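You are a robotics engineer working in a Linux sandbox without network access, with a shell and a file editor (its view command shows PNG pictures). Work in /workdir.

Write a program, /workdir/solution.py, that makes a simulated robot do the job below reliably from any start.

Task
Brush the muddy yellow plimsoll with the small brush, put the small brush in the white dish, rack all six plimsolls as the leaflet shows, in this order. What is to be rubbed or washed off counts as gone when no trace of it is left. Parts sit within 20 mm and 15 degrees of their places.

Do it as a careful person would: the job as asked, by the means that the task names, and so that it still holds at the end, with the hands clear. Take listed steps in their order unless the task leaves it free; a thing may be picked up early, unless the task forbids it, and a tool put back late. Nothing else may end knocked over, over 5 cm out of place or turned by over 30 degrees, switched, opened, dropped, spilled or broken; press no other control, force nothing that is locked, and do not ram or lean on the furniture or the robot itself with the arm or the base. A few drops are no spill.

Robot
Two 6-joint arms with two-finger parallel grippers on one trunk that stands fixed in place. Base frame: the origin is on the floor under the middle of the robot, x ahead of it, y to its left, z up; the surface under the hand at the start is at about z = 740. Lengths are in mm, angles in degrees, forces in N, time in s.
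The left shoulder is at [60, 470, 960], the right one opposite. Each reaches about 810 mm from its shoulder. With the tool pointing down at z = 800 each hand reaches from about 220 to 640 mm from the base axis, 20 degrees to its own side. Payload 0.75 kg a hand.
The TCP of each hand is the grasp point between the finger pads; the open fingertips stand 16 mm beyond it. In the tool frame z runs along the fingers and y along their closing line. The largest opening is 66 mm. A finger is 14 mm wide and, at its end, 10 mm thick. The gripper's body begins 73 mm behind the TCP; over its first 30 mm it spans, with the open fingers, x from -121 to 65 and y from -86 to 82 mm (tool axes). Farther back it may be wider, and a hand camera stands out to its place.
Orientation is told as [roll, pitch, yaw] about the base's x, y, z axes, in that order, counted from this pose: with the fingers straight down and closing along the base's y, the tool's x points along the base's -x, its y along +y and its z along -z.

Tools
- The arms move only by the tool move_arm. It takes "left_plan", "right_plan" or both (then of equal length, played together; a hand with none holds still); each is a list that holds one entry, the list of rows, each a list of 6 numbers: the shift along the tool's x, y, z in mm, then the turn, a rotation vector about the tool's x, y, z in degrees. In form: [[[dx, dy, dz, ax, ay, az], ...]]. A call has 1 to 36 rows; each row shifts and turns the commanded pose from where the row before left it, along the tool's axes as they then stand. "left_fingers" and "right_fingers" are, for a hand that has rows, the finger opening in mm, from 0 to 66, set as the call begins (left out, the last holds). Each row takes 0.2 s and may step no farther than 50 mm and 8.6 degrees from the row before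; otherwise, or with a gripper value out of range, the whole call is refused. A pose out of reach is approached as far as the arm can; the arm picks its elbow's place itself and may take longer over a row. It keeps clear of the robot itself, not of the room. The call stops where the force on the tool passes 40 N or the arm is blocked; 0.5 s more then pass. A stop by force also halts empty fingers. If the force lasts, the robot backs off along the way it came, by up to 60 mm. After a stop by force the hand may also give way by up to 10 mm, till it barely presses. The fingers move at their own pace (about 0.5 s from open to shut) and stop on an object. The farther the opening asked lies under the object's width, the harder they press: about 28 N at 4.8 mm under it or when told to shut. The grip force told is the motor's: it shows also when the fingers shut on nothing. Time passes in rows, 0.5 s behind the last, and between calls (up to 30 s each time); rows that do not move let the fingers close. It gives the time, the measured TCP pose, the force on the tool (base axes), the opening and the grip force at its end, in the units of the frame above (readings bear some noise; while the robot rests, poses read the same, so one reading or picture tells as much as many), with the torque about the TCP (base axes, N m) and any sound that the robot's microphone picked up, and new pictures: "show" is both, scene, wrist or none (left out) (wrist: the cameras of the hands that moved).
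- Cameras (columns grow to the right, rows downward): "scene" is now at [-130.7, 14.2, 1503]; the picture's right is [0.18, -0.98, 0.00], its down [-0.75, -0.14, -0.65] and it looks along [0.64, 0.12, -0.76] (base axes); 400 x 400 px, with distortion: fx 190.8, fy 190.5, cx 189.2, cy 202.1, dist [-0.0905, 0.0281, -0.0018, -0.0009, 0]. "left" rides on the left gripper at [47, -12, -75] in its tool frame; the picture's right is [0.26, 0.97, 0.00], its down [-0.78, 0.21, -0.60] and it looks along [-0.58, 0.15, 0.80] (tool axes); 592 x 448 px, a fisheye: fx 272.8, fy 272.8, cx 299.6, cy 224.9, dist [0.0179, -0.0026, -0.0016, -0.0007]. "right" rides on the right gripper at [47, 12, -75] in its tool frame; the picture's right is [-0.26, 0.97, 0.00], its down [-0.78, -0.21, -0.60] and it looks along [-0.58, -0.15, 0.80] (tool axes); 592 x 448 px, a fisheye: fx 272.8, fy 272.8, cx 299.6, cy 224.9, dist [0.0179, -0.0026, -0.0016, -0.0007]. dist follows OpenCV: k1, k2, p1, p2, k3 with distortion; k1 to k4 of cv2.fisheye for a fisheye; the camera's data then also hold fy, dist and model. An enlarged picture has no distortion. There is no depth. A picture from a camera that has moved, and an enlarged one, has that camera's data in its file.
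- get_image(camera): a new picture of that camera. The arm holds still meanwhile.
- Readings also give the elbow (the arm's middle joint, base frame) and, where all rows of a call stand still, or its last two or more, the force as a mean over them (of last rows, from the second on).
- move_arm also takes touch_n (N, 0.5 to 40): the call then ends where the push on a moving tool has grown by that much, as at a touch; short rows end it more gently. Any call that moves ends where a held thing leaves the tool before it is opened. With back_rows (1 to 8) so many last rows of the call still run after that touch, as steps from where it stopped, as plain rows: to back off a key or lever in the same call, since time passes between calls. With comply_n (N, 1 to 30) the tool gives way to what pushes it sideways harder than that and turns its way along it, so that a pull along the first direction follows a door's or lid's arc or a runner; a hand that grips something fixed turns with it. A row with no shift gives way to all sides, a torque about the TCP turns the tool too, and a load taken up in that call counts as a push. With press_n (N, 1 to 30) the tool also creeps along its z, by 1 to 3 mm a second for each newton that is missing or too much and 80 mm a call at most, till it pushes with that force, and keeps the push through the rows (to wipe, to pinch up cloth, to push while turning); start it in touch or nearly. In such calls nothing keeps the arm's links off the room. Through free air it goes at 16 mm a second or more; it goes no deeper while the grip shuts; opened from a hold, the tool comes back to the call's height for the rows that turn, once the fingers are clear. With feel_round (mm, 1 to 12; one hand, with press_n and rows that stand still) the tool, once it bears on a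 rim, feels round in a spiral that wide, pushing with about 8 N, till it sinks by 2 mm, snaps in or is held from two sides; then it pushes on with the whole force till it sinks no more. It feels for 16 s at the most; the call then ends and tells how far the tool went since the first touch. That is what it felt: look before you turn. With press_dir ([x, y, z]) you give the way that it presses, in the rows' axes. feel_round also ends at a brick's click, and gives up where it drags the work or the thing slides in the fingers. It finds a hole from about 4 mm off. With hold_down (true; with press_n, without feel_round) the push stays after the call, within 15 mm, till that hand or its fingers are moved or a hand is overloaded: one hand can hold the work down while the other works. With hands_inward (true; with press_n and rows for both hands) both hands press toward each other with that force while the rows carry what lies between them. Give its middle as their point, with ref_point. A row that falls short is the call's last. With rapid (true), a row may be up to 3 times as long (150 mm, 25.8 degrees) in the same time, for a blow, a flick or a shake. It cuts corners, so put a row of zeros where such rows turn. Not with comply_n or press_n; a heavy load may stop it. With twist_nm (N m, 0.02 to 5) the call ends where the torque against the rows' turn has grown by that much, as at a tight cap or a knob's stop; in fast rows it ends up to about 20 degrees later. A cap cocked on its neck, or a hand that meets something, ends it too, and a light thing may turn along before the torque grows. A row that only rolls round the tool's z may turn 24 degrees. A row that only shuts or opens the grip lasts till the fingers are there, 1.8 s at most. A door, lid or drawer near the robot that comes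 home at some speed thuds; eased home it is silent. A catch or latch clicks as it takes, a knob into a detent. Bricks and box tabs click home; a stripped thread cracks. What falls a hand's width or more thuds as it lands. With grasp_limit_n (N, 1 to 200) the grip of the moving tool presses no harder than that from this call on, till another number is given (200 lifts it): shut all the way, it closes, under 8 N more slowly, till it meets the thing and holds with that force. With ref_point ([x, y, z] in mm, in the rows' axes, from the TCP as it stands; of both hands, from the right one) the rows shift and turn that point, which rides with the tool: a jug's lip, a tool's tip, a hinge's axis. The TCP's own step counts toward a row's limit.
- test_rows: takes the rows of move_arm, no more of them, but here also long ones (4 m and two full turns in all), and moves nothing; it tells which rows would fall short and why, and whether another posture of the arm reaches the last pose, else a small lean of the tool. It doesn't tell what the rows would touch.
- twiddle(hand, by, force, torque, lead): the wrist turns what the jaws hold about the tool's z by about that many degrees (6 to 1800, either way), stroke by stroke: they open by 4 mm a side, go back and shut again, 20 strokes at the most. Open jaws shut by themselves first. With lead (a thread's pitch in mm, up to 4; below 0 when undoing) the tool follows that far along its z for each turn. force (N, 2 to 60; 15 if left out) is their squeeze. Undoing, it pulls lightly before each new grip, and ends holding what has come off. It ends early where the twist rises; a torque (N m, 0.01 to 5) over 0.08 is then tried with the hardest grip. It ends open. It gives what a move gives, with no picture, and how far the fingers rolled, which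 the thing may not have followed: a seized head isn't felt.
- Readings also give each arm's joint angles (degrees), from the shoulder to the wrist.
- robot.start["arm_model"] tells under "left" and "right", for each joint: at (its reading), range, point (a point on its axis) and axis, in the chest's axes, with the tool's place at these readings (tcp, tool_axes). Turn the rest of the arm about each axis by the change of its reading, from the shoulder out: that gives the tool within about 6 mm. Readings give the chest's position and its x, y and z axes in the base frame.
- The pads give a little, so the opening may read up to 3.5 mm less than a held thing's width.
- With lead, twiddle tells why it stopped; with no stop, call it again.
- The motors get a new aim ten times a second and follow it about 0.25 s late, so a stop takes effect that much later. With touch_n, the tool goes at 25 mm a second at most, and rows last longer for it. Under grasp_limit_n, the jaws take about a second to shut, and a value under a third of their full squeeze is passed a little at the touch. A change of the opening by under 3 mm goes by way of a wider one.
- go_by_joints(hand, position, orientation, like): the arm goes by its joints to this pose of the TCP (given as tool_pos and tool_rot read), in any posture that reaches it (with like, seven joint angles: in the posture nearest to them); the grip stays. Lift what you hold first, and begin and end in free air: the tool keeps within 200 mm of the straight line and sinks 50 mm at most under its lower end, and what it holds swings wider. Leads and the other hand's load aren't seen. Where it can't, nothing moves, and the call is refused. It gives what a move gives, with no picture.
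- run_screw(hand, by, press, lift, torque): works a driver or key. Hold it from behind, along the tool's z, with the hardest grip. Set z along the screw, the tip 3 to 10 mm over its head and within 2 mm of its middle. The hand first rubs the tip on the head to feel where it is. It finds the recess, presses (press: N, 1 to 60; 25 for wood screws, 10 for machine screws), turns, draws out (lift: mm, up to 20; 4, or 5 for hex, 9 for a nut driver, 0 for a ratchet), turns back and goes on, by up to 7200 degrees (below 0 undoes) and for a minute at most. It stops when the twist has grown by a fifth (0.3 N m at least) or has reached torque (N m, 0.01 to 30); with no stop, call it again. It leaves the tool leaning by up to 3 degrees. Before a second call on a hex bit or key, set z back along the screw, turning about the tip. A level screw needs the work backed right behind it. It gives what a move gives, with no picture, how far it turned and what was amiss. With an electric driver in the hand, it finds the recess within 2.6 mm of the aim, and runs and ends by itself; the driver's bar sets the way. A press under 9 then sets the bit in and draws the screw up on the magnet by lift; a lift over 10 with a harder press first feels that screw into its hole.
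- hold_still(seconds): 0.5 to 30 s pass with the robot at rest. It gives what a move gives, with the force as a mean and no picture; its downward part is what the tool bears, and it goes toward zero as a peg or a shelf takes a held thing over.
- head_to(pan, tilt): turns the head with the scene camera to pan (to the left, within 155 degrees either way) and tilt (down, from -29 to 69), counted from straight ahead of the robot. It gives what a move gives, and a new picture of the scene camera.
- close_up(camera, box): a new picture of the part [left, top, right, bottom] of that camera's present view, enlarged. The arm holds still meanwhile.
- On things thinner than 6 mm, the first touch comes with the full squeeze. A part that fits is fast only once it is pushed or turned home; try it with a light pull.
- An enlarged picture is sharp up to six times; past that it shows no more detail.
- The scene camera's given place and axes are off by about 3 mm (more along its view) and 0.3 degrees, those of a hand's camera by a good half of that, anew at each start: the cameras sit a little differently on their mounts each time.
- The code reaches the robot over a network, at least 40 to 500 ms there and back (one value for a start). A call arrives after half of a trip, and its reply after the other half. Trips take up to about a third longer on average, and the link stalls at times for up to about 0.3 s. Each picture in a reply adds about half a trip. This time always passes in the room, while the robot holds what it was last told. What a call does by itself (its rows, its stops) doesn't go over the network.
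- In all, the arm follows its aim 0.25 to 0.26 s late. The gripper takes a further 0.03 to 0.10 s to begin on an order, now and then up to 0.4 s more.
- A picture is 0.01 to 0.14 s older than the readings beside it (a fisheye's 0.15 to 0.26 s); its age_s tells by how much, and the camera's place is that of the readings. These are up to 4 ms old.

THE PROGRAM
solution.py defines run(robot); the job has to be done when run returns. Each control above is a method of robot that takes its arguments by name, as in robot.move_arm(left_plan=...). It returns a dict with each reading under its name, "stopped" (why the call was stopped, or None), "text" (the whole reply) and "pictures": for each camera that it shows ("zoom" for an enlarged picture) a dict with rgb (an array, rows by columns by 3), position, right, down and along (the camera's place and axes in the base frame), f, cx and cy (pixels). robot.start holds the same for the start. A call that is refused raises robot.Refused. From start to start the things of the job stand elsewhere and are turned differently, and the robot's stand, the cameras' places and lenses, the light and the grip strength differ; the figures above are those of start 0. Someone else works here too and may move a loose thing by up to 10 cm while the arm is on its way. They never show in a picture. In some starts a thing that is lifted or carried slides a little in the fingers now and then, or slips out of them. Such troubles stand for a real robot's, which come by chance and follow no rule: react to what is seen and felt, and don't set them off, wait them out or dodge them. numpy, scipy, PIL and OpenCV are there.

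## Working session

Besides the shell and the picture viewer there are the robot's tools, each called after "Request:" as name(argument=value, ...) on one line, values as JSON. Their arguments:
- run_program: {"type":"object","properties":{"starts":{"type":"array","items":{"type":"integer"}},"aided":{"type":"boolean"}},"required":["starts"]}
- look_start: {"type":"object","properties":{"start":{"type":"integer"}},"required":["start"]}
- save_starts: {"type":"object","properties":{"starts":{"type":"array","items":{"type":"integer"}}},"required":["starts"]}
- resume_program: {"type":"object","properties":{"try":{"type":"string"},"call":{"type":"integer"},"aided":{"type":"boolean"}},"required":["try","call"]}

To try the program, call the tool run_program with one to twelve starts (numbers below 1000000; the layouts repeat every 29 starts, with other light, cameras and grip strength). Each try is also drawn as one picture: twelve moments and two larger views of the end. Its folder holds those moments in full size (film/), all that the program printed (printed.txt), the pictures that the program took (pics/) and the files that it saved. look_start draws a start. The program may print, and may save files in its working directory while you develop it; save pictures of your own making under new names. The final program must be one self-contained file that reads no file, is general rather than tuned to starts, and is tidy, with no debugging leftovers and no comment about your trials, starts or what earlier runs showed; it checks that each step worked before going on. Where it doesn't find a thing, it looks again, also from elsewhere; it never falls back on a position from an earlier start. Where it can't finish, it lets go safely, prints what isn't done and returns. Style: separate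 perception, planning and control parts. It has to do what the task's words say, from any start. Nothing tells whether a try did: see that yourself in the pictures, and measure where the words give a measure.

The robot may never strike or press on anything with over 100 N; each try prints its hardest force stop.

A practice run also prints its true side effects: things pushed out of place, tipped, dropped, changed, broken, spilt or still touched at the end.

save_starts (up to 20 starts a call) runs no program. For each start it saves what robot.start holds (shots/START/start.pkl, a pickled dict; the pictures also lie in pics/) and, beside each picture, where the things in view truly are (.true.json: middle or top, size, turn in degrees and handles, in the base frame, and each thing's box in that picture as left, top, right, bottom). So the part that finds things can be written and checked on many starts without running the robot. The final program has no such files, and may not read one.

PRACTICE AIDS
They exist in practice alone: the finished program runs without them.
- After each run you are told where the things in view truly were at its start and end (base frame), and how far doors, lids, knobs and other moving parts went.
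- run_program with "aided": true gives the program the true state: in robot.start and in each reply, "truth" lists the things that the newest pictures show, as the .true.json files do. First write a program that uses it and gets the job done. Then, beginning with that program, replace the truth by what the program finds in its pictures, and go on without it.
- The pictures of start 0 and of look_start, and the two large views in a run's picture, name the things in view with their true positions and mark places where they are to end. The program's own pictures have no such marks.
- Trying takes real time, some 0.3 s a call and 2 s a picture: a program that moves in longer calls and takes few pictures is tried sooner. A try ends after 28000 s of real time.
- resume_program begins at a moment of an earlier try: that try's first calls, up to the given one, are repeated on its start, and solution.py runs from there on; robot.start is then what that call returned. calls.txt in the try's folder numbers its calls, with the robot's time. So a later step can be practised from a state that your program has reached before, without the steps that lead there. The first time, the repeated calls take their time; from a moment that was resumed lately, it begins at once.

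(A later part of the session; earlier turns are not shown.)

```bash
cd /workdir && cat src/p5_control.py
```

```text
# =============================================================================
# Control: the arms
# =============================================================================

BRISK, CAREFUL, SCRUBBING, CREEPING = 35.0, 14.0, 10.0, 5.0      # mm a row
MOST_ROWS, STILL = 36, [0.0] * 6
SUNK = 10.0     # how far a thing that has slid is taken to hang below its first hold


def between(a, b):
    """Joint angles in small steps from a, exclusive, to b."""
    return np.linspace(a, b, int(abs(b - a).max() / 0.5) + 2)[1:]


class Arm:
    """Turns joint paths into rows, leading each joint by the lag that its friction causes."""

    def __init__(self, hand):
        self.hand, self.opening, self.opening_sent = hand, FULLY_OPEN, None
        self.learnt = np.zeros((2, 6))

    def lag(self, joints):
        """Command less reading when running forwards and backwards; the shoulder's grows with the reach."""
        reach = np.hypot(*(tool_at(self.hand, joints) - SHOULDER[self.hand])[:2, 3]) / 500
        return self.learnt + [[0.1, 0.35 - 0.7 * reach, 0.15, 0.2, 0.2, 0.2],
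                              [-0.1, -0.25 - 1.55 * reach, -0.7, -0.2, -0.25, -0.2]]

    def rest_at(self, stance, stopped):
        """Take the command to be where the arm stands; after a stop that is only roughly so."""
        self.aim, self.aimed, self.run, self.stopped = stance.tool, stance.joints, np.zeros(6), stopped

    def rows(self, stance, path, pace):
        """Rows along the waypoints, of at most `pace` mm each and slowing down at the end."""
        aims, lead, self.run = [self.aimed], self.aimed - stance.joints, np.zeros(6)
        way = np.zeros(6)
        for a, b in zip([stance.joints] + path, path):
            self.run = np.where(self.run * (b - a) < 0, 0, self.run) + b - a
            way = np.where(abs(self.run) > 0.15, np.sign(self.run), way)
            aims += list(between(a, b) + np.select([way > 0, way < 0], self.lag(b), lead))
        fine = [self.aim] + [tool_at(self.hand, joints) for a, b in zip(aims, aims[1:]) for joints in between(a, b)]
        steps = np.array([gap(a, b) for a, b in zip(fine, fine[1:])])
        done = np.r_[0, np.cumsum(np.maximum(steps[:, 0] / pace, steps[:, 1] / min(7.5, pace / 3)))]
        sizes = np.r_[0.5, np.ones(max(0, int(done[-1]))), 0.5, 0.2]
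        rows = []
        for place in np.interp(np.cumsum(sizes) / sizes.sum() * done[-1], done, np.arange(len(fine))):
            k = min(int(place), len(fine) - 2)
            aim = blend(fine[k], fine[k + 1], place - k)
            rows.append(step_between(self.aim, aim).tolist())
            self.aim = aim
        self.aimed = aims[-1]
        return rows

    def learn(self, stance):
        """Joints that have just run some way show their lag in that direction."""
        surplus = self.aimed - stance.joints - self.lag(stance.joints)
        self.learnt = np.clip(self.learnt + np.array([self.run > 0.8, self.run < -0.8]) * surplus / 2, -0.7, 0.7)


class Motion:
    """Moves the hands and keeps the world's record of how they stand."""

    def __init__(self, robot, world, planner):
        self.robot, self.world, self.planner = robot, world, planner
        self.arms = {hand: Arm(hand) for hand in HANDS}
        self.note(robot.start)
        for hand in HANDS:
            self.take_over(hand)

    def note(self, reply):
        self.reading, self.world.stances = reply, {hand: Stance(reply, hand) for hand in HANDS}

    def take_over(self, hand):
        """Send an arm to where it stands, which makes its commanded pose known."""
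        position, orientation, joints = (list(self.reading[f"{hand}_{key}"])
                                         for key in ("tool_pos", "tool_rot", "joint angles"))
        self.arms[hand].rest_at(self.world.stances[hand], stopped=False)
        self.note(self.robot.go_by_joints(hand=hand, position=position, orientation=orientation, like=joints))

    def send(self, hand, rows, **options):
        arm = self.arms[hand]
        for first in range(0, len(rows), MOST_ROWS):
            orders = {f"{hand}_plan": [rows[first:first + MOST_ROWS]]}
            if arm.opening != arm.opening_sent:
                orders[f"{hand}_fingers"] = arm.opening_sent = float(arm.opening)
            reply = self.robot.move_arm(**orders, **options)
            self.note(reply)
            if reply["stopped"] or "out of reach" in reply["text"]:
                arm.rest_at(self.world.stances[hand], stopped=True)
                raise Trouble(f"the {hand} arm stopped: {reply['stopped'] or 'out of reach'}")
        return reply

    def follow(self, hand, path, pace, free=True):
        """Go along joint waypoints; only moves through free air tell the joints' lag."""
        arm = self.arms[hand]
        self.send(hand, arm.rows(self.world.stances[hand], path, pace) + [STILL] * 2)
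        if free and not arm.stopped:
            arm.learn(self.world.stances[hand])

    def travel(self, hand, tool):
        self.follow(hand, self.planner.route(hand, tool, self.arms[hand].opening), BRISK)

    def slide(self, hand, tool, pace=CAREFUL, free=True):
        self.follow(hand, self.planner.line(hand, [tool]), pace, free)

    def settle(self, hand, tool, pace=CAREFUL):
        """Go straight to a pose, and correct once if the hand is not there."""
        for _ in range(2):
            self.slide(hand, tool, pace)
            miss = gap(self.world.tool(hand), tool)[0]
            if miss > 12:
                raise Trouble(f"the {hand} hand is held up {miss:.0f} mm short of its aim")
            if miss < 3.5:
                return

    def fingers(self, hand, opening):
        self.arms[hand].opening = opening
        self.send(hand, [STILL] * 4)
        return self.world.stances[hand].opening

    def rise(self, hand):
        """Draw the hand and its load up, sliding out first from under whatever is above them."""
        aside = self.planner.way_up(hand)
        if aside is None and self.world.held_by(hand):
            raise Trouble(f"the {self.world.held_by(hand)} can't be lifted from where it is")
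        if aside is None:
            self.slide(hand, backed(self.world.tool(hand), ENTRY), free=False)
        elif max(gap(aside, self.world.tool(hand))) > 1:
            self.slide(hand, raised(aside, 1), CREEPING, free=False)
        self.slide(hand, raised(self.world.tool(hand), HOVER))

    def park(self, hand):
        pose = self.planner.out_of_the_way(hand)
        if gap(self.world.tool(hand), pose)[0] > 40:
            self.travel(hand, pose)


# =============================================================================
# Control: the cameras
# =============================================================================

WORK_AREA = grid((170, 760), (-520, 720), [TABLE_Z])
UNSURE = 1.5    # the mud on a toe that can't be seen: more than on a clean one, less than on a muddy one


class Lookout:
    """Takes pictures and keeps the world up to date with them."""

    def __init__(self, robot, world, planner, motion):
        self.robot, self.world, self.planner, self.motion = robot, world, planner, motion
        self.head = View("scene", robot.start["pictures"]["scene"], world.stances)
        for hand in HANDS:
            camera = View(hand, robot.start["pictures"][hand], world.stances).pose
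            world.mounts[hand] = inverse(pose_read(robot.start, hand)) @ camera

    def from_hand(self, hand):
        return self.world.view(hand, self.motion.send(hand, [STILL], show="wrist")["pictures"][hand])

    def zoom(self, whole, points, least):
        """An enlarged square of a camera's picture around the points, at least so many pixels wide."""
        pixels = whole.pixels(carry(inverse(self.world.camera(whole)), points))
        size = np.array(whole.rgb.shape[1::-1])
        side = min(max(least, np.ptp(pixels, axis=0).max()), size.min())
        corner = np.clip((pixels.min(0) + pixels.max(0) - side) / 2, 0, size - side)
        reply = self.robot.close_up(camera=whole.camera, box=[int(v) for v in (*corner, *(corner + side))])
        return self.world.view(whole.camera, reply["pictures"]["zoom"])

    def close_view(self, point, taken):
        """The sharpest picture of a place from the head; one already taken, if it is well inside that."""
        for view in taken:
            pixel = view.pixels(carry(inverse(self.world.camera(view)), point))
            if abs(pixel / view.rgb.shape[1::-1] - 0.5).max() < 0.24:
                return view
        taken.append(self.zoom(self.head, [point], 66))
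        return taken[-1]

    def missing(self):
        return [name for name in SHAPES if name not in self.world.things]

    def moved(self):
        """The missing things that are taken to be upright."""
        return [name for name in self.missing() if name not in self.world.fallen]

    def find_from_head(self, name, overview, taken):
        world, tried = self.world, []
        if name in ("rack", "leaflet"):
            return world.search(overview, name, 0.5)
        for guess in world.places_for(overview, name, SHAPES[name]):
            view = self.close_view(guess[:3, 3], taken)
            if view not in tried and world.search(view, name, 0.76):
                return True
            tried.append(view)
        return False

    def survey(self):
        """From the head: forget what is gone from its place, and seek all that isn't known."""
        world, taken = self.world, []
        for name in [name for name, thing in world.things.items() if thing.shape not in (RACK, LEAFLET)]:
            if not world.things[name].hand:
                world.loosen(name, World.NUDGED)
                if world.observe(self.close_view(world.pose(name)[:3, 3], taken)).lacks(name):
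                    world.forget(name)
        if self.moved():
            overview, seen = self.zoom(self.head, WORK_AREA, 100), len(taken)
            for name in self.moved():
                self.find_from_head(name, overview, taken)
            for view in taken[seen:]:
                world.observe(view)

    def seek_in(self, view):
        """Seek what has been moved in a hand's picture."""
        for name in self.moved():
            if name != "leaflet":
                self.world.search(view, name, 0.76)

    def all_found(self):
        return not set(self.missing()) - {"leaflet"}

    def roam(self, hands):
        """Seek what is missing with the hands' cameras: where it last was, then along the rack."""
        world = self.world
        spots = [world.last_seen[name] for name in self.missing() if name in world.last_seen]
        spots += list(carry(world.pose("rack"), grid((0, -170), (-220, 220, 0, -400, 400), [0])))
        for spot in spots:
            hand = min(hands, key=lambda hand: np.linalg.norm(SHOULDER[hand][:3, 3] - spot))
            self.motion.park(other(hand))
            views = []
            for tool in self.planner.lookouts(hand, spot):
                self.motion.travel(hand, tool)
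                views.append(self.from_hand(hand))
                world.observe(views[-1])
                self.seek_in(views[-1])
                if self.all_found():
                    return
            for name in self.missing():
                if views and name in TIPPED and name in world.last_seen:
                    world.search_fallen(views, name)
            if self.all_found():
                return
        world.fallen.clear()
        raise Trouble("not found: the " + " and the ".join(self.missing()))

    def calibrate(self, hand):
        """Learn an arm's errors, by looking from three sides at the shoes nearest to it."""
        spots = sorted((self.world.pose(name)[:3, 3] for name in PLIMSOLLS if name in self.world.things),
                       key=lambda spot: np.linalg.norm(spot - SHOULDER[hand][:3, 3]))
        known = 0
        for tool in self.planner.lookouts(hand, np.mean(spots[:3] or [self.world.pose("rack")[:3, 3]], axis=0)):
            self.motion.travel(hand, tool)
            view = self.from_hand(hand)
            known += bool(self.world.observe(view) if known else self.world.calibrate(view))
        if known < 2:
            raise Trouble(f"the {hand} camera's pictures don't match the head's")

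    def check(self, hand, name, needed=True):
        """Look with the hand: a thing, and those near the hand, have to be where they are thought to be."""
        world, view = self.world, self.from_hand(hand)
        fit = world.follow(view, name)
        if world.things[name].hand and fit.share(name) < 0.4:
            world.things[name].loose = True
            raise Trouble(f"the {name} can't be made out in the {hand} hand")
        gone = [key for key, thing in world.things.items() if thing.shape not in (RACK, LEAFLET) and not thing.hand
                and (not fit.shows(key) if key == name and needed else
                     fit.lacks(key) and np.linalg.norm((world.pose(key) - world.tool(hand))[:2, 3]) < 150)]
        if gone:
            for key in gone:
                world.forget(key, fallen=key == name and not world.held_by(hand))
            self.seek_in(view)
            raise Trouble("not where it was: the " + " and the ".join(gone))
        return view

    def mud_from_head(self, name):
        """How much mud the head's camera sees on a shoe's toe, with the hands out of the way."""
        for hand in HANDS:
            self.motion.park(hand)
        view = self.close_view(self.world.pose(name)[:3, 3], [])
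        if not self.world.follow(view, name).shows(name):
            raise Trouble(f"the {name} is not where it was")
        tip = carry(self.world.pose(name), [Plimsoll.TOE_TIP])
        return UNSURE if STAND.hides(self.world.camera(view)[:3, 3], tip, 3)[0] else self.world.mud(view, name)

    def mud(self, hand, name):
        """Find where a shoe has got to, and how much mud there is on its toe: with a hand's camera if it can."""
        world = self.world
        for _ in range(2):
            expected, viewpoint = world.pose(name), self.planner.viewpoint(hand, name)
            if viewpoint is None:
                break
            self.motion.travel(hand, viewpoint)
            whole = self.check(hand, name)
            close = self.zoom(whole, carry(world.pose(name), grid((5, 90), (-40, 40), [27])), 75)
            if world.observe(close).shows(name) and toe_shift(expected, world.pose(name)) < 10:
                return world.mud(close, name)
        return self.mud_from_head(name)


# =============================================================================
# Control: pushing, taking, brushing and leaving
# =============================================================================

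class Handling:
    def __init__(self, world, planner, motion, lookout):
        self.world, self.planner, self.motion, self.lookout = world, planner, motion, lookout
        self.grips, self.widths = {}, {}    # per hand, as the fingers shut

    def push(self, name, push):
        """Come in beside a thing or on its end, push or pull it, and see where it has got to."""
        world, motion, hand, before = self.world, self.motion, push.hand, self.world.pose(name)
        motion.arms[hand].opening, back = push.opening, shift(z=-ENTRY)
        motion.travel(hand, raised(push.start.where(world) @ back, 20))
        world.loosen(name, World.NUDGED)
        for stage, pace in ((back, CAREFUL), (np.eye(4), CREEPING)):
            self.lookout.check(hand, name, needed=False)
            if max(gap(before, world.pose(name))) > 4:
                return
            motion.settle(hand, push.start.where(world) @ stage, pace)
        start, end = push.start.where(world), push.end.where(world)
        if push.pinch:
            motion.fingers(hand, 0)
        motion.slide(hand, end, CREEPING, free=False)
        world.put(name, world.things[name].shape, push.outcome.where(world), World.UNKNOWN)
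        if push.pinch:
            motion.fingers(hand, push.opening)
        else:
            end = blend(end, start, min(1, 5 / gap(end, start)[0]))
            motion.slide(hand, end, CREEPING, free=False)
        motion.follow(hand, self.planner.line(hand, [end @ back, raised(end @ back, 20)]), CAREFUL, free=False)
        world.forget(name)
        motion.fingers(hand, FULLY_OPEN)
        self.lookout.seek_in(self.lookout.from_hand(hand))
        if not self.lookout.all_found():
            self.lookout.roam([hand])

    def pick(self, hand, name, grasp):
        """Come down on a thing, looking on the way, shut the fingers on it and lift it."""
        world, motion = self.world, self.motion
        shape, before = world.things[name].shape, world.pose(name)
        motion.arms[hand].opening = shape.width + PLAY
        motion.travel(hand, above(before @ grasp, HOVER))
        world.loosen(name, World.NUDGED)
        for height in (38, 0):
            self.lookout.check(hand, name)
            if max(gap(before, world.pose(name))) > 8:
                raise Trouble(f"the {name} lies otherwise than was thought")
            motion.settle(hand, above(world.pose(name) @ grasp, height))
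        self.shut(hand, name, shape, world.pose(name))
        motion.rise(hand)
        self.check_hold(hand, name, 3)

    def shut(self, hand, name, shape, pose):
        """Shut the fingers on a thing; they have to stop at about its width."""
        width = self.motion.fingers(hand, 0)
        if abs(width - shape.width) > 9:
            raise Trouble(f"the fingers shut to {width:.0f} mm on the {name}")
        self.grips[hand], self.widths[hand] = inverse(self.world.tool(hand)) @ pose, width
        self.world.put(name, shape, self.grips[hand], World.IN_HAND, hand)

    def hand_over(self, name, leg, grasp):
        """Offer a tipped thing in mid-air to the other hand, which takes it as it would an upright one."""
        world, motion, giver, taker = self.world, self.motion, leg.hand, other(leg.hand)
        shape = world.things[name].shape
        motion.travel(giver, self.tool_for(name, leg.place))
        self.check_hold(giver, name, 6)
        motion.arms[taker].opening = shape.upright.width + PLAY
        motion.travel(taker, backed(world.pose(name) @ grasp, HOVER))
        world.loosen(name, World.ASKEW)
        try:
            for far in (45, 20, 0):
                self.lookout.check(taker, name)
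                motion.settle(taker, backed(world.pose(name) @ grasp, far))
            self.shut(taker, name, shape.upright, world.pose(name) @ shape.lie)
        finally:
            free = other(world.things[name].hand)
            motion.fingers(free, max(shape.width, shape.upright.width) + PLAY)
            motion.slide(free, backed(world.tool(free), HOVER))
            motion.park(free)
        self.check_hold(taker, name, 6)

    def check_hold(self, hand, name, play):
        """Look at a held thing; the fingers must not have shut by more than some play since they took it."""
        if self.world.stances[hand].opening < self.widths[hand] - play:
            self.world.things[name].loose = True
            raise Trouble(f"the {name} has slid in the {hand} hand")
        self.lookout.check(hand, name)

    def tool_for(self, name, place):
        return place.where(self.world) @ inverse(self.world.grip(name))

    def lower(self, hand, name, place, heights):
        """Bring a held thing over a place and down by stages, looking before each."""
        for height in heights:
            self.check_hold(hand, name, 6)
            self.motion.settle(hand, raised(self.tool_for(name, place), height))

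    def let_go(self, hand):
        """Open the fingers a little and draw them up."""
        world, name = self.world, self.world.held_by(hand)
        pose = world.pose(name)
        self.motion.fingers(hand, min(FULLY_OPEN, world.stances[hand].opening + 12))
        world.put(name, world.things[name].shape, flat(*pose[:3, 3], yaw_of(pose)), World.LET_GO)
        self.motion.slide(hand, above(world.tool(hand), HOVER))

    def place(self, hand, name, place):
        self.motion.travel(hand, raised(self.tool_for(name, place), HOVER))
        self.lower(hand, name, place, (30, 7))
        self.motion.slide(hand, raised(self.tool_for(name, place), -1), CREEPING, free=False)
        self.let_go(hand)
        self.lookout.check(hand, name)

    def scrub(self, hand, place, depth):
        """Bear on a place with the bristles and go to and fro; the soft joints turn depth into force."""
        self.motion.travel(hand, raised(self.tool_for("brush", place), 40))
        self.lower(hand, "brush", place, [12])
        tool, along = raised(self.tool_for("brush", place), -depth), place.where(self.world)[:3, X] * STROKE
        self.motion.slide(hand, tool, CREEPING, free=False)
        self.world.loosen(place.base, World.SHOVED)
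        strokes = [shift(*along * side) @ tool for side in (1, -1) * 3 + (0,)]
        self.motion.follow(hand, self.planner.line(hand, strokes), SCRUBBING, free=False)
        self.motion.slide(hand, raised(tool, depth + 40))

    def set_down(self, hand):
        """Lower what the hand holds till it lands, and let go; a thing that has swung levels itself."""
        name = self.world.held_by(hand)
        self.motion.slide(hand, raised(self.world.tool(hand), -self.planner.headroom(hand)), SCRUBBING, free=False)
        self.let_go(hand)
        self.world.forget(name, fallen=True)

    def rescue(self, hand, name):
        """Get a thing that may fall onto the table, by the shortest way and without relying on pictures."""
        world = self.world
        world.things[name] = replace(world.things[name], anchor=self.grips[hand] @ shift(z=-SUNK))
        world.reset(name, World.IN_HAND)
        if world.pose(name)[Z, 3] - self.planner.headroom(hand) > TABLE_Z + 10:
            place = self.planner.place_nearby(name)
            if place:
                self.motion.travel(hand, raised(self.tool_for(name, place), HOVER))
        self.set_down(hand)

    def set_aside(self, hand):
        """Put what the hand holds down in a free place nearby."""
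        name = self.world.held_by(hand)
        place = self.planner.place_nearby(name) if name else None
        if place:
            self.place(hand, name, place)
        elif name:
            self.set_down(hand)

    def withdraw(self, hand):
        """After trouble: see to what the hand has lost or is losing, free the fingers, and get clear."""
        world, motion, name = self.world, self.motion, self.world.held_by(hand)
        if name and world.stances[hand].opening < 15:
            print(f"the {name} has slipped out of the {hand} hand")
            world.forget(name, fallen=True)
        elif name and world.things[name].loose:
            self.rescue(hand, name)
        elif name and self.planner.way_up(hand) is None:
            self.set_down(hand)
        name, opening = world.held_by(hand), world.stances[hand].opening
        if not name and motion.arms[hand].opening < opening - 3:
            motion.fingers(hand, min(FULLY_OPEN, opening + 12))
        if self.planner.obstacles([name]).clearance(world.tool(hand), self.planner.bulk(hand, opening), 40) < 35:
            motion.rise(hand)
        if motion.arms[hand].stopped:
            motion.take_over(hand)
```

```bash
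cd /workdir && cat src/p6_job.py; cat dev/t55.py dev/t56.py dev/harness.py dev/e23.py dev/build.sh
```

```text
# =============================================================================
# The job
# =============================================================================

GOALS = {"brush": [Place("dish", flat(0, 0, DISH.FLOOR, yaw)) for yaw in (0, 180)],
         **{name: [Place("rack", RACK.place_of(shoe))] for name, shoe in PLIMSOLLS.items()}}


class Job:
    def __init__(self, robot):
        self.robot, self.world = robot, World()
        self.planner = Planner(self.world)
        self.motion = Motion(robot, self.world, self.planner)
        self.lookout = Lookout(robot, self.world, self.planner, self.motion)
        self.handling = Handling(self.world, self.planner, self.motion, self.lookout)
        self.calibrated, self.muddy, self.brushing = set(), None, Brushing()

    def steps(self):
        return ([("find everything", self.take_stock), ("brush the muddy plimsoll", self.brush_shoe),
                 ("put the brush in the dish", partial(self.put_away, "brush"))]
                + [(f"rack the {colour} plimsolls", partial(self.rack_pair, colour)) for colour in COLOURS]
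                + [("see that all is in its place", self.look_over)])

    def persist(self, step, tries=12):
        """Do a step; after trouble, take stock and go on with it, unless the same trouble keeps coming."""
        troubles = []
        while len(troubles) < tries and not (len(troubles) >= 4 and len(set(troubles[-4:])) == 1):
            try:
                if troubles:
                    self.recover()
                step()
                return True
            except (Trouble, self.robot.Refused) as trouble:
                print("trouble:", trouble)
                troubles.append(str(trouble))
        return False

    def recover(self):
        for hand in HANDS:
            self.planner.setbacks.append((hand, self.world.tool(hand)))
            self.handling.withdraw(hand)
        self.take_stock()

    def take_stock(self):
        """Know where everything is, and see to what leans, has tipped over or is caught, the uppermost first."""
        for _ in range(4):
            self.find_all()
            amiss = [name for name in TIPPED if not self.stands_free(name)]
            if not amiss:
                return
            self.stand_up(max(amiss, key=lambda name: self.world.pose(name)[Z, 3]))
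        raise Trouble(f"the {amiss[0]} does not stay upright and free")

    def stands_free(self, name):
        return self.world.stands(name) and not self.world.caught(name)

    def find_all(self):
        """Find the things that aren't known, and the arms' errors."""
        for hand in HANDS:
            if not self.world.held_by(hand):
                self.motion.arms[hand].opening = FULLY_OPEN
            self.motion.park(hand)
        self.lookout.survey()
        if "rack" in self.lookout.missing():
            raise Trouble("the rack was not found")
        for hand in sorted(set(HANDS) - self.calibrated):
            self.motion.park(other(hand))
            self.lookout.calibrate(hand)
            self.calibrated.add(hand)
        if not self.lookout.all_found():
            self.empty_hands()
            self.lookout.roam(HANDS)
        if self.world.ground is None:
            self.world.note_ground()

    def empty_hands(self):
        for hand in HANDS:
            self.handling.set_aside(hand)

    def make_room(self, name):
        """Push a thing, if need be, to where the fingers get round it; shoes that hinder that go first."""
        pusher, futile = None, 0
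        for _ in range(20):
            if self.planner.lifting(name).cost < 5 or futile >= 3:
                return
            pusher = pusher if pusher and pusher.holds_good() else PushPlanner(self.planner, name)
            push = pusher.plan()
            clearing = None if push and push.prospect < 50 else self.planner.clearing_leg(name)
            if clearing:
                pusher, (shoe, leg) = None, clearing
                self.take(shoe, leg)
                self.handling.place(leg.hand, shoe, leg.place)
            elif push:
                before = self.world.pose(name)
                self.motion.park(other(push.hand))
                self.handling.push(name, push)
                futile = futile + 1 if max(gap(before, self.world.pose(name))) < 3 else 0
            else:
                return

    def take(self, name, leg):
        """Get a thing into the hand that is to carry it along a leg."""
        if leg.hand is None:
            raise Trouble(f"no way was found to move the {name}")
        self.motion.park(other(leg.hand))
        if not self.world.held_by(leg.hand):
            self.handling.pick(leg.hand, name, leg.grasp)

    def stand_up(self, name):
        """Set a fallen or caught thing on a free place; one on its side or back goes from hand to hand on the way."""
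        self.empty_hands()
        self.make_room(name)
        handover = isinstance(self.world.things[name].shape, Tipped) and self.planner.handover(name)
        if handover:
            self.take(name, handover[0])
            self.handling.hand_over(name, *handover)
        elif not self.stands_free(name):
            self.take(name, self.planner.lifting(name))
        self.empty_hands()

    def fetch(self, name, goals):
        """Get a thing into a hand that can bring it to one of the goals; returns that last leg."""
        for _ in range(4):
            self.make_room(name)
            if isinstance(self.world.things[name].shape, Tipped):
                raise Trouble(f"the {name} has tipped over")
            leg = self.planner.next_leg(name, goals())
            self.take(name, leg)
            if leg.final:
                return leg
            self.handling.place(leg.hand, name, leg.place)
        raise Trouble(f"the {name} gets no nearer to its place")

    def move(self, name, goals):
        leg = self.fetch(name, lambda: goals)
        self.handling.place(leg.hand, name, leg.place)

    def fetch_brush(self):
        """Get the brush into a hand that can brush with it, moving the shoe first if that is easier."""
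        places = partial(self.planner.brushing_places, self.muddy, self.brushing.slope)
        if self.world.things["brush"].hand:
            leg = self.planner.straight_leg("brush", self.planner.options("brush")[:1], 0, places(), HARDLY)
            if leg.hand:
                return leg
        self.empty_hands()
        self.make_room("brush")
        stop = self.planner.brushing_stop(self.muddy, self.brushing.slope)
        if stop:
            self.move(self.muddy, [stop])
        return self.fetch("brush", places)

    def brush_shoe(self):
        """Brush the toe a few strokes at a time, and look at it after each touch."""
        brushing = self.brushing
        if self.muddy is None:
            yellow = [name for name, shoe in PLIMSOLLS.items() if shoe.colour == "yellow"]
            self.muddy = max(yellow, key=self.lookout.mud_from_head)
        while not brushing.done():
            if brushing.touches > 36:
                raise Trouble("mud still shows on the plimsoll")
            leg = self.fetch_brush()
            if brushing.mud is None:
                self.motion.travel(leg.hand, raised(self.handling.tool_for("brush", leg.place), HOVER))
                brushing.mud = self.lookout.mud(leg.hand, self.muddy)
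            before = self.world.pose(self.muddy)
            self.handling.scrub(leg.hand, leg.place, brushing.depth)
            brushing.note(self.lookout.mud(leg.hand, self.muddy), toe_shift(before, self.world.pose(self.muddy)))

    def in_place(self, name):
        """Whether a thing stands well within the limits of its place, and the brushing is done."""
        world = self.world
        gaps = [gap(goal.where(world), world.pose(name)) for goal in GOALS[name]]
        return (self.brushing.done() and world.stands(name) and not world.things[name].hand
                and any(far < 12 and turned < 10 for far, turned in gaps))

    def put_away(self, name):
        if not self.in_place(name):
            self.move(name, GOALS[name])
        if not self.in_place(name):
            raise Trouble(f"the {name} has not stayed in its place")

    def rack_pair(self, colour):
        """Rack the two shoes of a colour: first one that is held, else the one nearer to its place."""
        def way(name):
            far = gap(GOALS[name][0].where(self.world), self.world.pose(name))[0]
            return 0 if self.world.things[name].hand else far

        for name in sorted((name for name, shoe in PLIMSOLLS.items() if shoe.colour == colour), key=way):
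            self.put_away(name)

    def look_over(self):
        """With the hands clear, see that everything is in its place, and put back what isn't."""
        for _ in range(3):
            self.take_stock()
            astray = sorted((name for name in GOALS if not self.in_place(name)),
                            key=lambda name: not self.world.things[name].hand)
            if not astray:
                return
            for name in astray:
                self.put_away(name)
        raise Trouble("things do not stay in their places")

    def give_up(self):
        """Set down whatever is held, and take the hands out of the way."""
        for hand in HANDS:
            self.persist(partial(self.handling.set_aside, hand), 2)
            self.persist(partial(self.motion.park, hand), 2)


def run(robot):
    job = Job(robot)
    steps = job.steps()
    for done, (title, step) in enumerate(steps):
        if not job.persist(step):
            job.give_up()
            print("Not done:", "; ".join(title for title, _ in steps[done:]))
            return
    print("The job is done.")
# layout 5 closed loop: t55.py OUT SEED [K=V]
src=open('/workdir/dev/t36.py').read()
exec(src[:src.index('ims=[];rng')])
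for kv in sys.argv[3:]:
    k,v=kv.split('=');setattr(PushPlanner,k,eval(v))
name='right yellow plimsoll';ims=[]
w,pl=make(5);pose0=w.pose(name);print('leaflet',w.pose('leaflet')[:2,3],'rack',w.pose('rack')[:2,3])
rng=np.random.default_rng(int(sys.argv[2]));pp=None
for k in range(16):
    c=pl.taking(name,pl.options(name)).min()
    t0=time.time();pp=pp if pp and pp.holds_good() else PushPlanner(pl,name);t1=time.time()
    P=pp.plan();r=inverse(w.pose('rack'))@w.pose(name)
    print(k,r[:2,3],round(yaw_of(r)),'taking',round(c,1),f'prospect {pp.look_up(*[np.array([x]) for x in pp.state()])[1][0]:.0f} -> {P and round(P.prospect)} times {t1-t0:.0f} {time.time()-t1:.0f}',P and (P.pinch,P.opening,P.start.pose[:3,3],P.end.pose[:3,3],P.start.pose[:3,2]),flush=True)
    p=P and types.SimpleNamespace(hand=P.hand,opening=P.opening,start=P.start.where(w),end=P.end.where(w),outcome=P.outcome.where(w))
    im=draw(w,name,p,pose0);cv2.putText(im,f'{k} '+(f'{p.hand} o{p.opening} z{(p.start[:3,2]).round(2)}' if p else ''),(3,14),0,.45,(0,0,0));ims.append(cv2.resize(im,None,fx=.55,fy=.55,interpolation=cv2.INTER_AREA))
    save(sys.argv[1],tile(ims,6))
    if not p or r[0,3]>80: break
    w.put(name,SHAPES[name],p.outcome if P.pinch else execute(pp,p,rng,2.0),w.FOUND)
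exec(open('/workdir/dev/harness.py').read())
for s in range(29):
    w,pl=make(s)
    print(s,[n for n in PLIMSOLLS if w.caught(n)],end='; ')
w,pl=make(5);n='right yellow plimsoll';print()
for x,y,yaw in ((44,165,179),(54,165,179),(64,165,179),(84,165,179),(64,100,179),(84,100,179),(64,60,-170),(84,60,180),(104,60,180)):
    w.put(n,SHAPES[n],w.pose('rack')@flat(x,y,0,yaw),w.FOUND);t0=time.time();l=pl.lifting(n)
    out=None
    if l.hand:
        tool=w.pose(n)@l.grasp;out=pl.way_out(l.hand,tool,np.vstack([hand_points(39),carry(inverse(l.grasp),SHAPES[n].skin)]),n);out=((out-tool)[:2,3],round(yaw_of(out@inverse(tool))))
    print(x,y,yaw,pl.taking(n,pl.options(n)).min().round(1),l.hand,round(l.cost,1),l.hand and (l.grasp[0,3],l.grasp[:3,2]),out,round(time.time()-t0,1))
import sys,time,pickle,json; sys.path.insert(0,'/workdir/dev')
exec(open('/workdir/dev/lib.py').read())
np.set_printoptions(precision=1,suppress=True,linewidth=190)
LAY=pickle.load(open('/workdir/dev/layouts.pkl','rb'))
def stance(hand,tool,opening=66):
    s=Stance.__new__(Stance);s.tool=tool;s.joints=joints_for(hand,tool);s.opening=opening;s.remainder=np.eye(4);return s
def make(s):
    w=World();w.stances={h:stance(h,PARKED[h]) for h in HANDS}
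    for n,p in LAY[s].items():
        if n=='leaflet': p=p.copy();p[0,3]=max(p[0,3],LAY[s]['rack'][0,3]+92)
        w.put(n,SHAPES[n],p,w.FOUND)
    w.note_ground()
    return w,Planner(w)

import glob
def rundir(run, start=None):
    return sorted(glob.glob(f'/workdir/runs/{run:03d}_start{"*" if start is None else start}'))[0]
def load(run, tag, start=None):
    st=pickle.load(open(f"{rundir(run,start)}/{tag if isinstance(tag,str) else 'obs%03d'%tag}.pkl",'rb'))
    def S(d):
        s=Stance.__new__(Stance);s.__dict__.update(d);return s
    w=World();w.values,w.spread,w.slots=st['values'],st['spread'],st['slots']
    w.things={n:Thing(n,SHAPES[n],a,h) for n,(a,h) in st['things'].items()}
    for n,k in st.get('lies',{}).items(): w.things[n].shape=TIPPED[n][k]
    w.stances={h:S(d) for h,d in st['stances'].items()}
    v=None
    if 'view' in st:
        v=View.__new__(View);v.__dict__.update(st['view']);v.stances={h:S(d) for h,d in st['view_stances'].items()}
        v.rgb=cv2.imdecode(st['rgb'],1);v.covered=cv2.imdecode(st['covered'],0).astype(np.float32);v.tints=tints_of(v.rgb,w.table_colour(v))
    return w,v
def overlay(world, view, scale=2, names=None):
    im = cv2.resize(view.rgb, None, fx=scale, fy=scale)
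    for name in names or world.things:
        local = world.seen_from(view, [name], world.values)[0]
        for tint, p, o, a in world.things[name].shape.edges(inverse(local)[:3, 3]):
            q = carry(local, p)
            for uv in view.pixels(q[unit(q)[:, 2] > 0.2]):
                cv2.circle(im, tuple(np.clip(np.round((uv + .5) * scale - .5), -999, 9999).astype(int)), 1, (0, 255, 0), -1)
    return im
def save(name,rgb): cv2.imwrite('/workdir/dev/'+name+'.png',np.ascontiguousarray(rgb[:,:,::-1]))
def tile(ims,n):
    H=max(i.shape[0] for i in ims);W=max(i.shape[1] for i in ims)
    ims=[np.pad(i,((0,H-i.shape[0]),(0,W-i.shape[1]),(0,0))) for i in ims]
    while len(ims)%n: ims.append(np.zeros_like(ims[0]))
    return np.vstack([np.hstack(ims[i:i+n]) for i in range(0,len(ims),n)])
_steps = Job.steps
Job.steps = lambda self: _steps(self)[:1]
_persist = Job.persist
Job.persist = lambda self, step, tries=4: _persist(self, step, tries)
wrap(Planner, 'lifting', after=lambda s, l, t, n: print(f"LIFT {short(n)} {desc(s.world.pose(n))} {l.hand} cost {l.cost:.1f}", l.hand and (l.grasp[0,3], l.grasp[:3,2]), f"[{t:.0f}s]"))
#!/bin/bash
cd /workdir; cat src/p*.py > dev/lib.py
if [ -n "$1" ]; then cat dev/lib.py dev/debug.py "$1" > solution.py; else cp dev/lib.py solution.py; fi
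python3 -m py_compile solution.py
```

```bash
cd /workdir && ls runs | tail -8; d=$(ls -d runs/045_start92*); ls $d | head -40; grep -E '^(PUSH|LIFT|trouble|PLACED)' $d/log.txt | cut -c1-260 | tail -50
```

```text
042_start153
042_start154
042_start155
042_start156
043_start92
044_start92
045_start2905
045_start92
calls.txt
film
film.png
lags.pkl
log.txt
obs001.jpg
obs001.pkl
obs002.jpg
obs002.pkl
obs003.jpg
obs003.pkl
obs004.jpg
obs004.pkl
obs005.jpg
obs005.pkl
obs006.jpg
obs006.pkl
obs007.jpg
obs007.pkl
obs008.jpg
obs008.pkl
obs009.jpg
obs009.pkl
obs010.jpg
obs010.pkl
obs011.jpg
obs011.pkl
obs012.jpg
obs012.pkl
obs013.jpg
obs013.pkl
obs014.jpg
obs014.pkl
obs015.jpg
obs015.pkl
obs016.jpg
obs016.pkl
obs017.jpg
obs017.pkl
obs018.jpg
PUSH left open 52 [456.6 413.1 769.9] -> [456.8 329.1 770. ] axis [ 0. -0. -1.] from (540,350,0 y139 t0) expect (559,300,-0 y173 t0) prospect 60 [0s]
PUSHED to (567,335,0 y-178 t0)
LIFT ryp (567,335,0 y-178 t0) None cost inf None [4s]
PUSH left open 52 [456.9 303.1 770.1] -> [456.8 333.1 770. ] axis [ 0. -0. -1.] from (567,335,0 y-178 t0) expect (574,339,-0 y178 t0) prospect 21 [2s]
PUSHED to (566,336,-0 y-178 t0)
LIFT ryp (566,336,-0 y-178 t0) None cost inf None [5s]
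PUSH left open 52 [457.  299.1 770.1] -> [456.8 338.1 770. ] axis [ 0. -0. -1.] from (566,336,-0 y-178 t0) expect (573,340,-0 y178 t0) prospect 21 [2s]
PUSHED to (568,335,0 y180 t0)
LIFT ryp (568,335,0 y180 t0) None cost inf None [4s]
PUSH left open 52 [457.  301.1 770. ] -> [456.8 340.1 770. ] axis [ 0. -0. -1.] from (568,335,0 y180 t0) expect (574,338,-0 y177 t0) prospect 21 [2s]
PUSHED to (568,335,0 y180 t0)
LIFT ryp (568,335,0 y180 t0) None cost inf None [4s]
LIFT ryp (568,335,0 y180 t0) None cost inf None [4s]
trouble: no way was found to move the right yellow plimsoll
LIFT ryp (568,335,0 y179 t0) None cost inf None [5s]
PUSH left open 52 [456.8 357.1 769.8] -> [456.9 330.1 769.8] axis [ 0. -0. -1.] from (568,335,0 y179 t0) expect (573,333,-1 y-178 t0) prospect 22 [2s]
PUSHED to (568,335,0 y180 t0)
LIFT ryp (568,335,0 y180 t0) None cost inf None [4s]
PUSH left open 52 [457.  299.2 769.8] -> [456.9 329.2 769.8] axis [ 0. -0. -1.] from (568,335,0 y180 t0) expect (574,338,-1 y177 t0) prospect 22 [2s]
PUSHED to (568,335,0 y-180 t0)
LIFT ryp (568,335,0 y-180 t0) None cost inf None [4s]
PUSH left open 52 [456.8 353.2 769.7] -> [457.  326.2 769.8] axis [ 0. -0. -1.] from (568,335,0 y-180 t0) expect (574,332,-1 y-176 t0) prospect 22 [2s]
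PUSHED to (568,335,0 y180 t0)
LIFT ryp (568,335,0 y180 t0) None cost inf None [4s]
LIFT ryp (568,335,0 y180 t0) None cost inf None [4s]
trouble: no way was found to move the right yellow plimsoll
LIFT ryp (568,334,0 y180 t0) None cost inf None [4s]
PUSH left open 52 [456.8 359.2 769.7] -> [456.9 335.2 769.7] axis [ 0. -0. -1.] from (568,334,0 y180 t0) expect (573,332,-1 y-177 t0) prospect 21 [2s]
PUSHED to (568,335,-0 y180 t0)
LIFT ryp (568,335,-0 y180 t0) None cost inf None [4s]
PUSH left open 52 [456.8 357.2 769.6] -> [457.  327.2 769.7] axis [ 0. -0. -1.] from (568,335,-0 y180 t0) expect (573,332,-1 y-176 t0) prospect 22 [2s]
PUSHED to (568,334,0 y-180 t0)
LIFT ryp (568,334,0 y-180 t0) None cost inf None [4s]
PUSH left open 52 [456.8 359.2 769.6] -> [457.  332.2 769.6] axis [ 0. -0. -1.] from (568,334,0 y-180 t0) expect (573,332,-1 y-176 t0) prospect 22 [2s]
PUSHED to (568,335,-0 y180 t0)
LIFT ryp (568,335,-0 y180 t0) None cost inf None [4s]
LIFT ryp (568,335,-0 y180 t0) None cost inf None [4s]
trouble: no way was found to move the right yellow plimsoll
LIFT ryp (568,335,-0 y180 t0) None cost inf None [4s]
PUSH left open 0 [625.1 294.  773.6] -> [629.7 305.1 773.6] axis [ 0.  -0.5 -0.9] from (568,335,-0 y180 t0) expect (568,338,-1 y-177 t0) prospect 29 [2s]
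PUSHED to (569,335,0 y180 t0)
LIFT ryp (569,335,0 y180 t0) None cost inf None [4s]
PUSH left open 0 [623.2 295.9 772.7] -> [627.7 307.  772.8] axis [ 0.  -0.3 -1. ] from (569,335,0 y180 t0) expect (568,339,-1 y-178 t0) prospect 28 [2s]
PUSHED to (568,335,-0 y180 t0)
LIFT ryp (568,335,-0 y180 t0) None cost inf None [4s]
PUSH left open 52 [625.  335.9 770.7] -> [629.5 347.  770.7] axis [ 0. -0. -1.] from (568,335,-0 y180 t0) expect (568,338,-1 y-177 t0) prospect 29 [2s]
PUSHED to (569,336,0 y-178 t0)
LIFT ryp (569,336,0 y-178 t0) None cost inf None [6s]
LIFT ryp (569,336,0 y-178 t0) None cost inf None [5s]
trouble: no way was found to move the right yellow plimsoll
```

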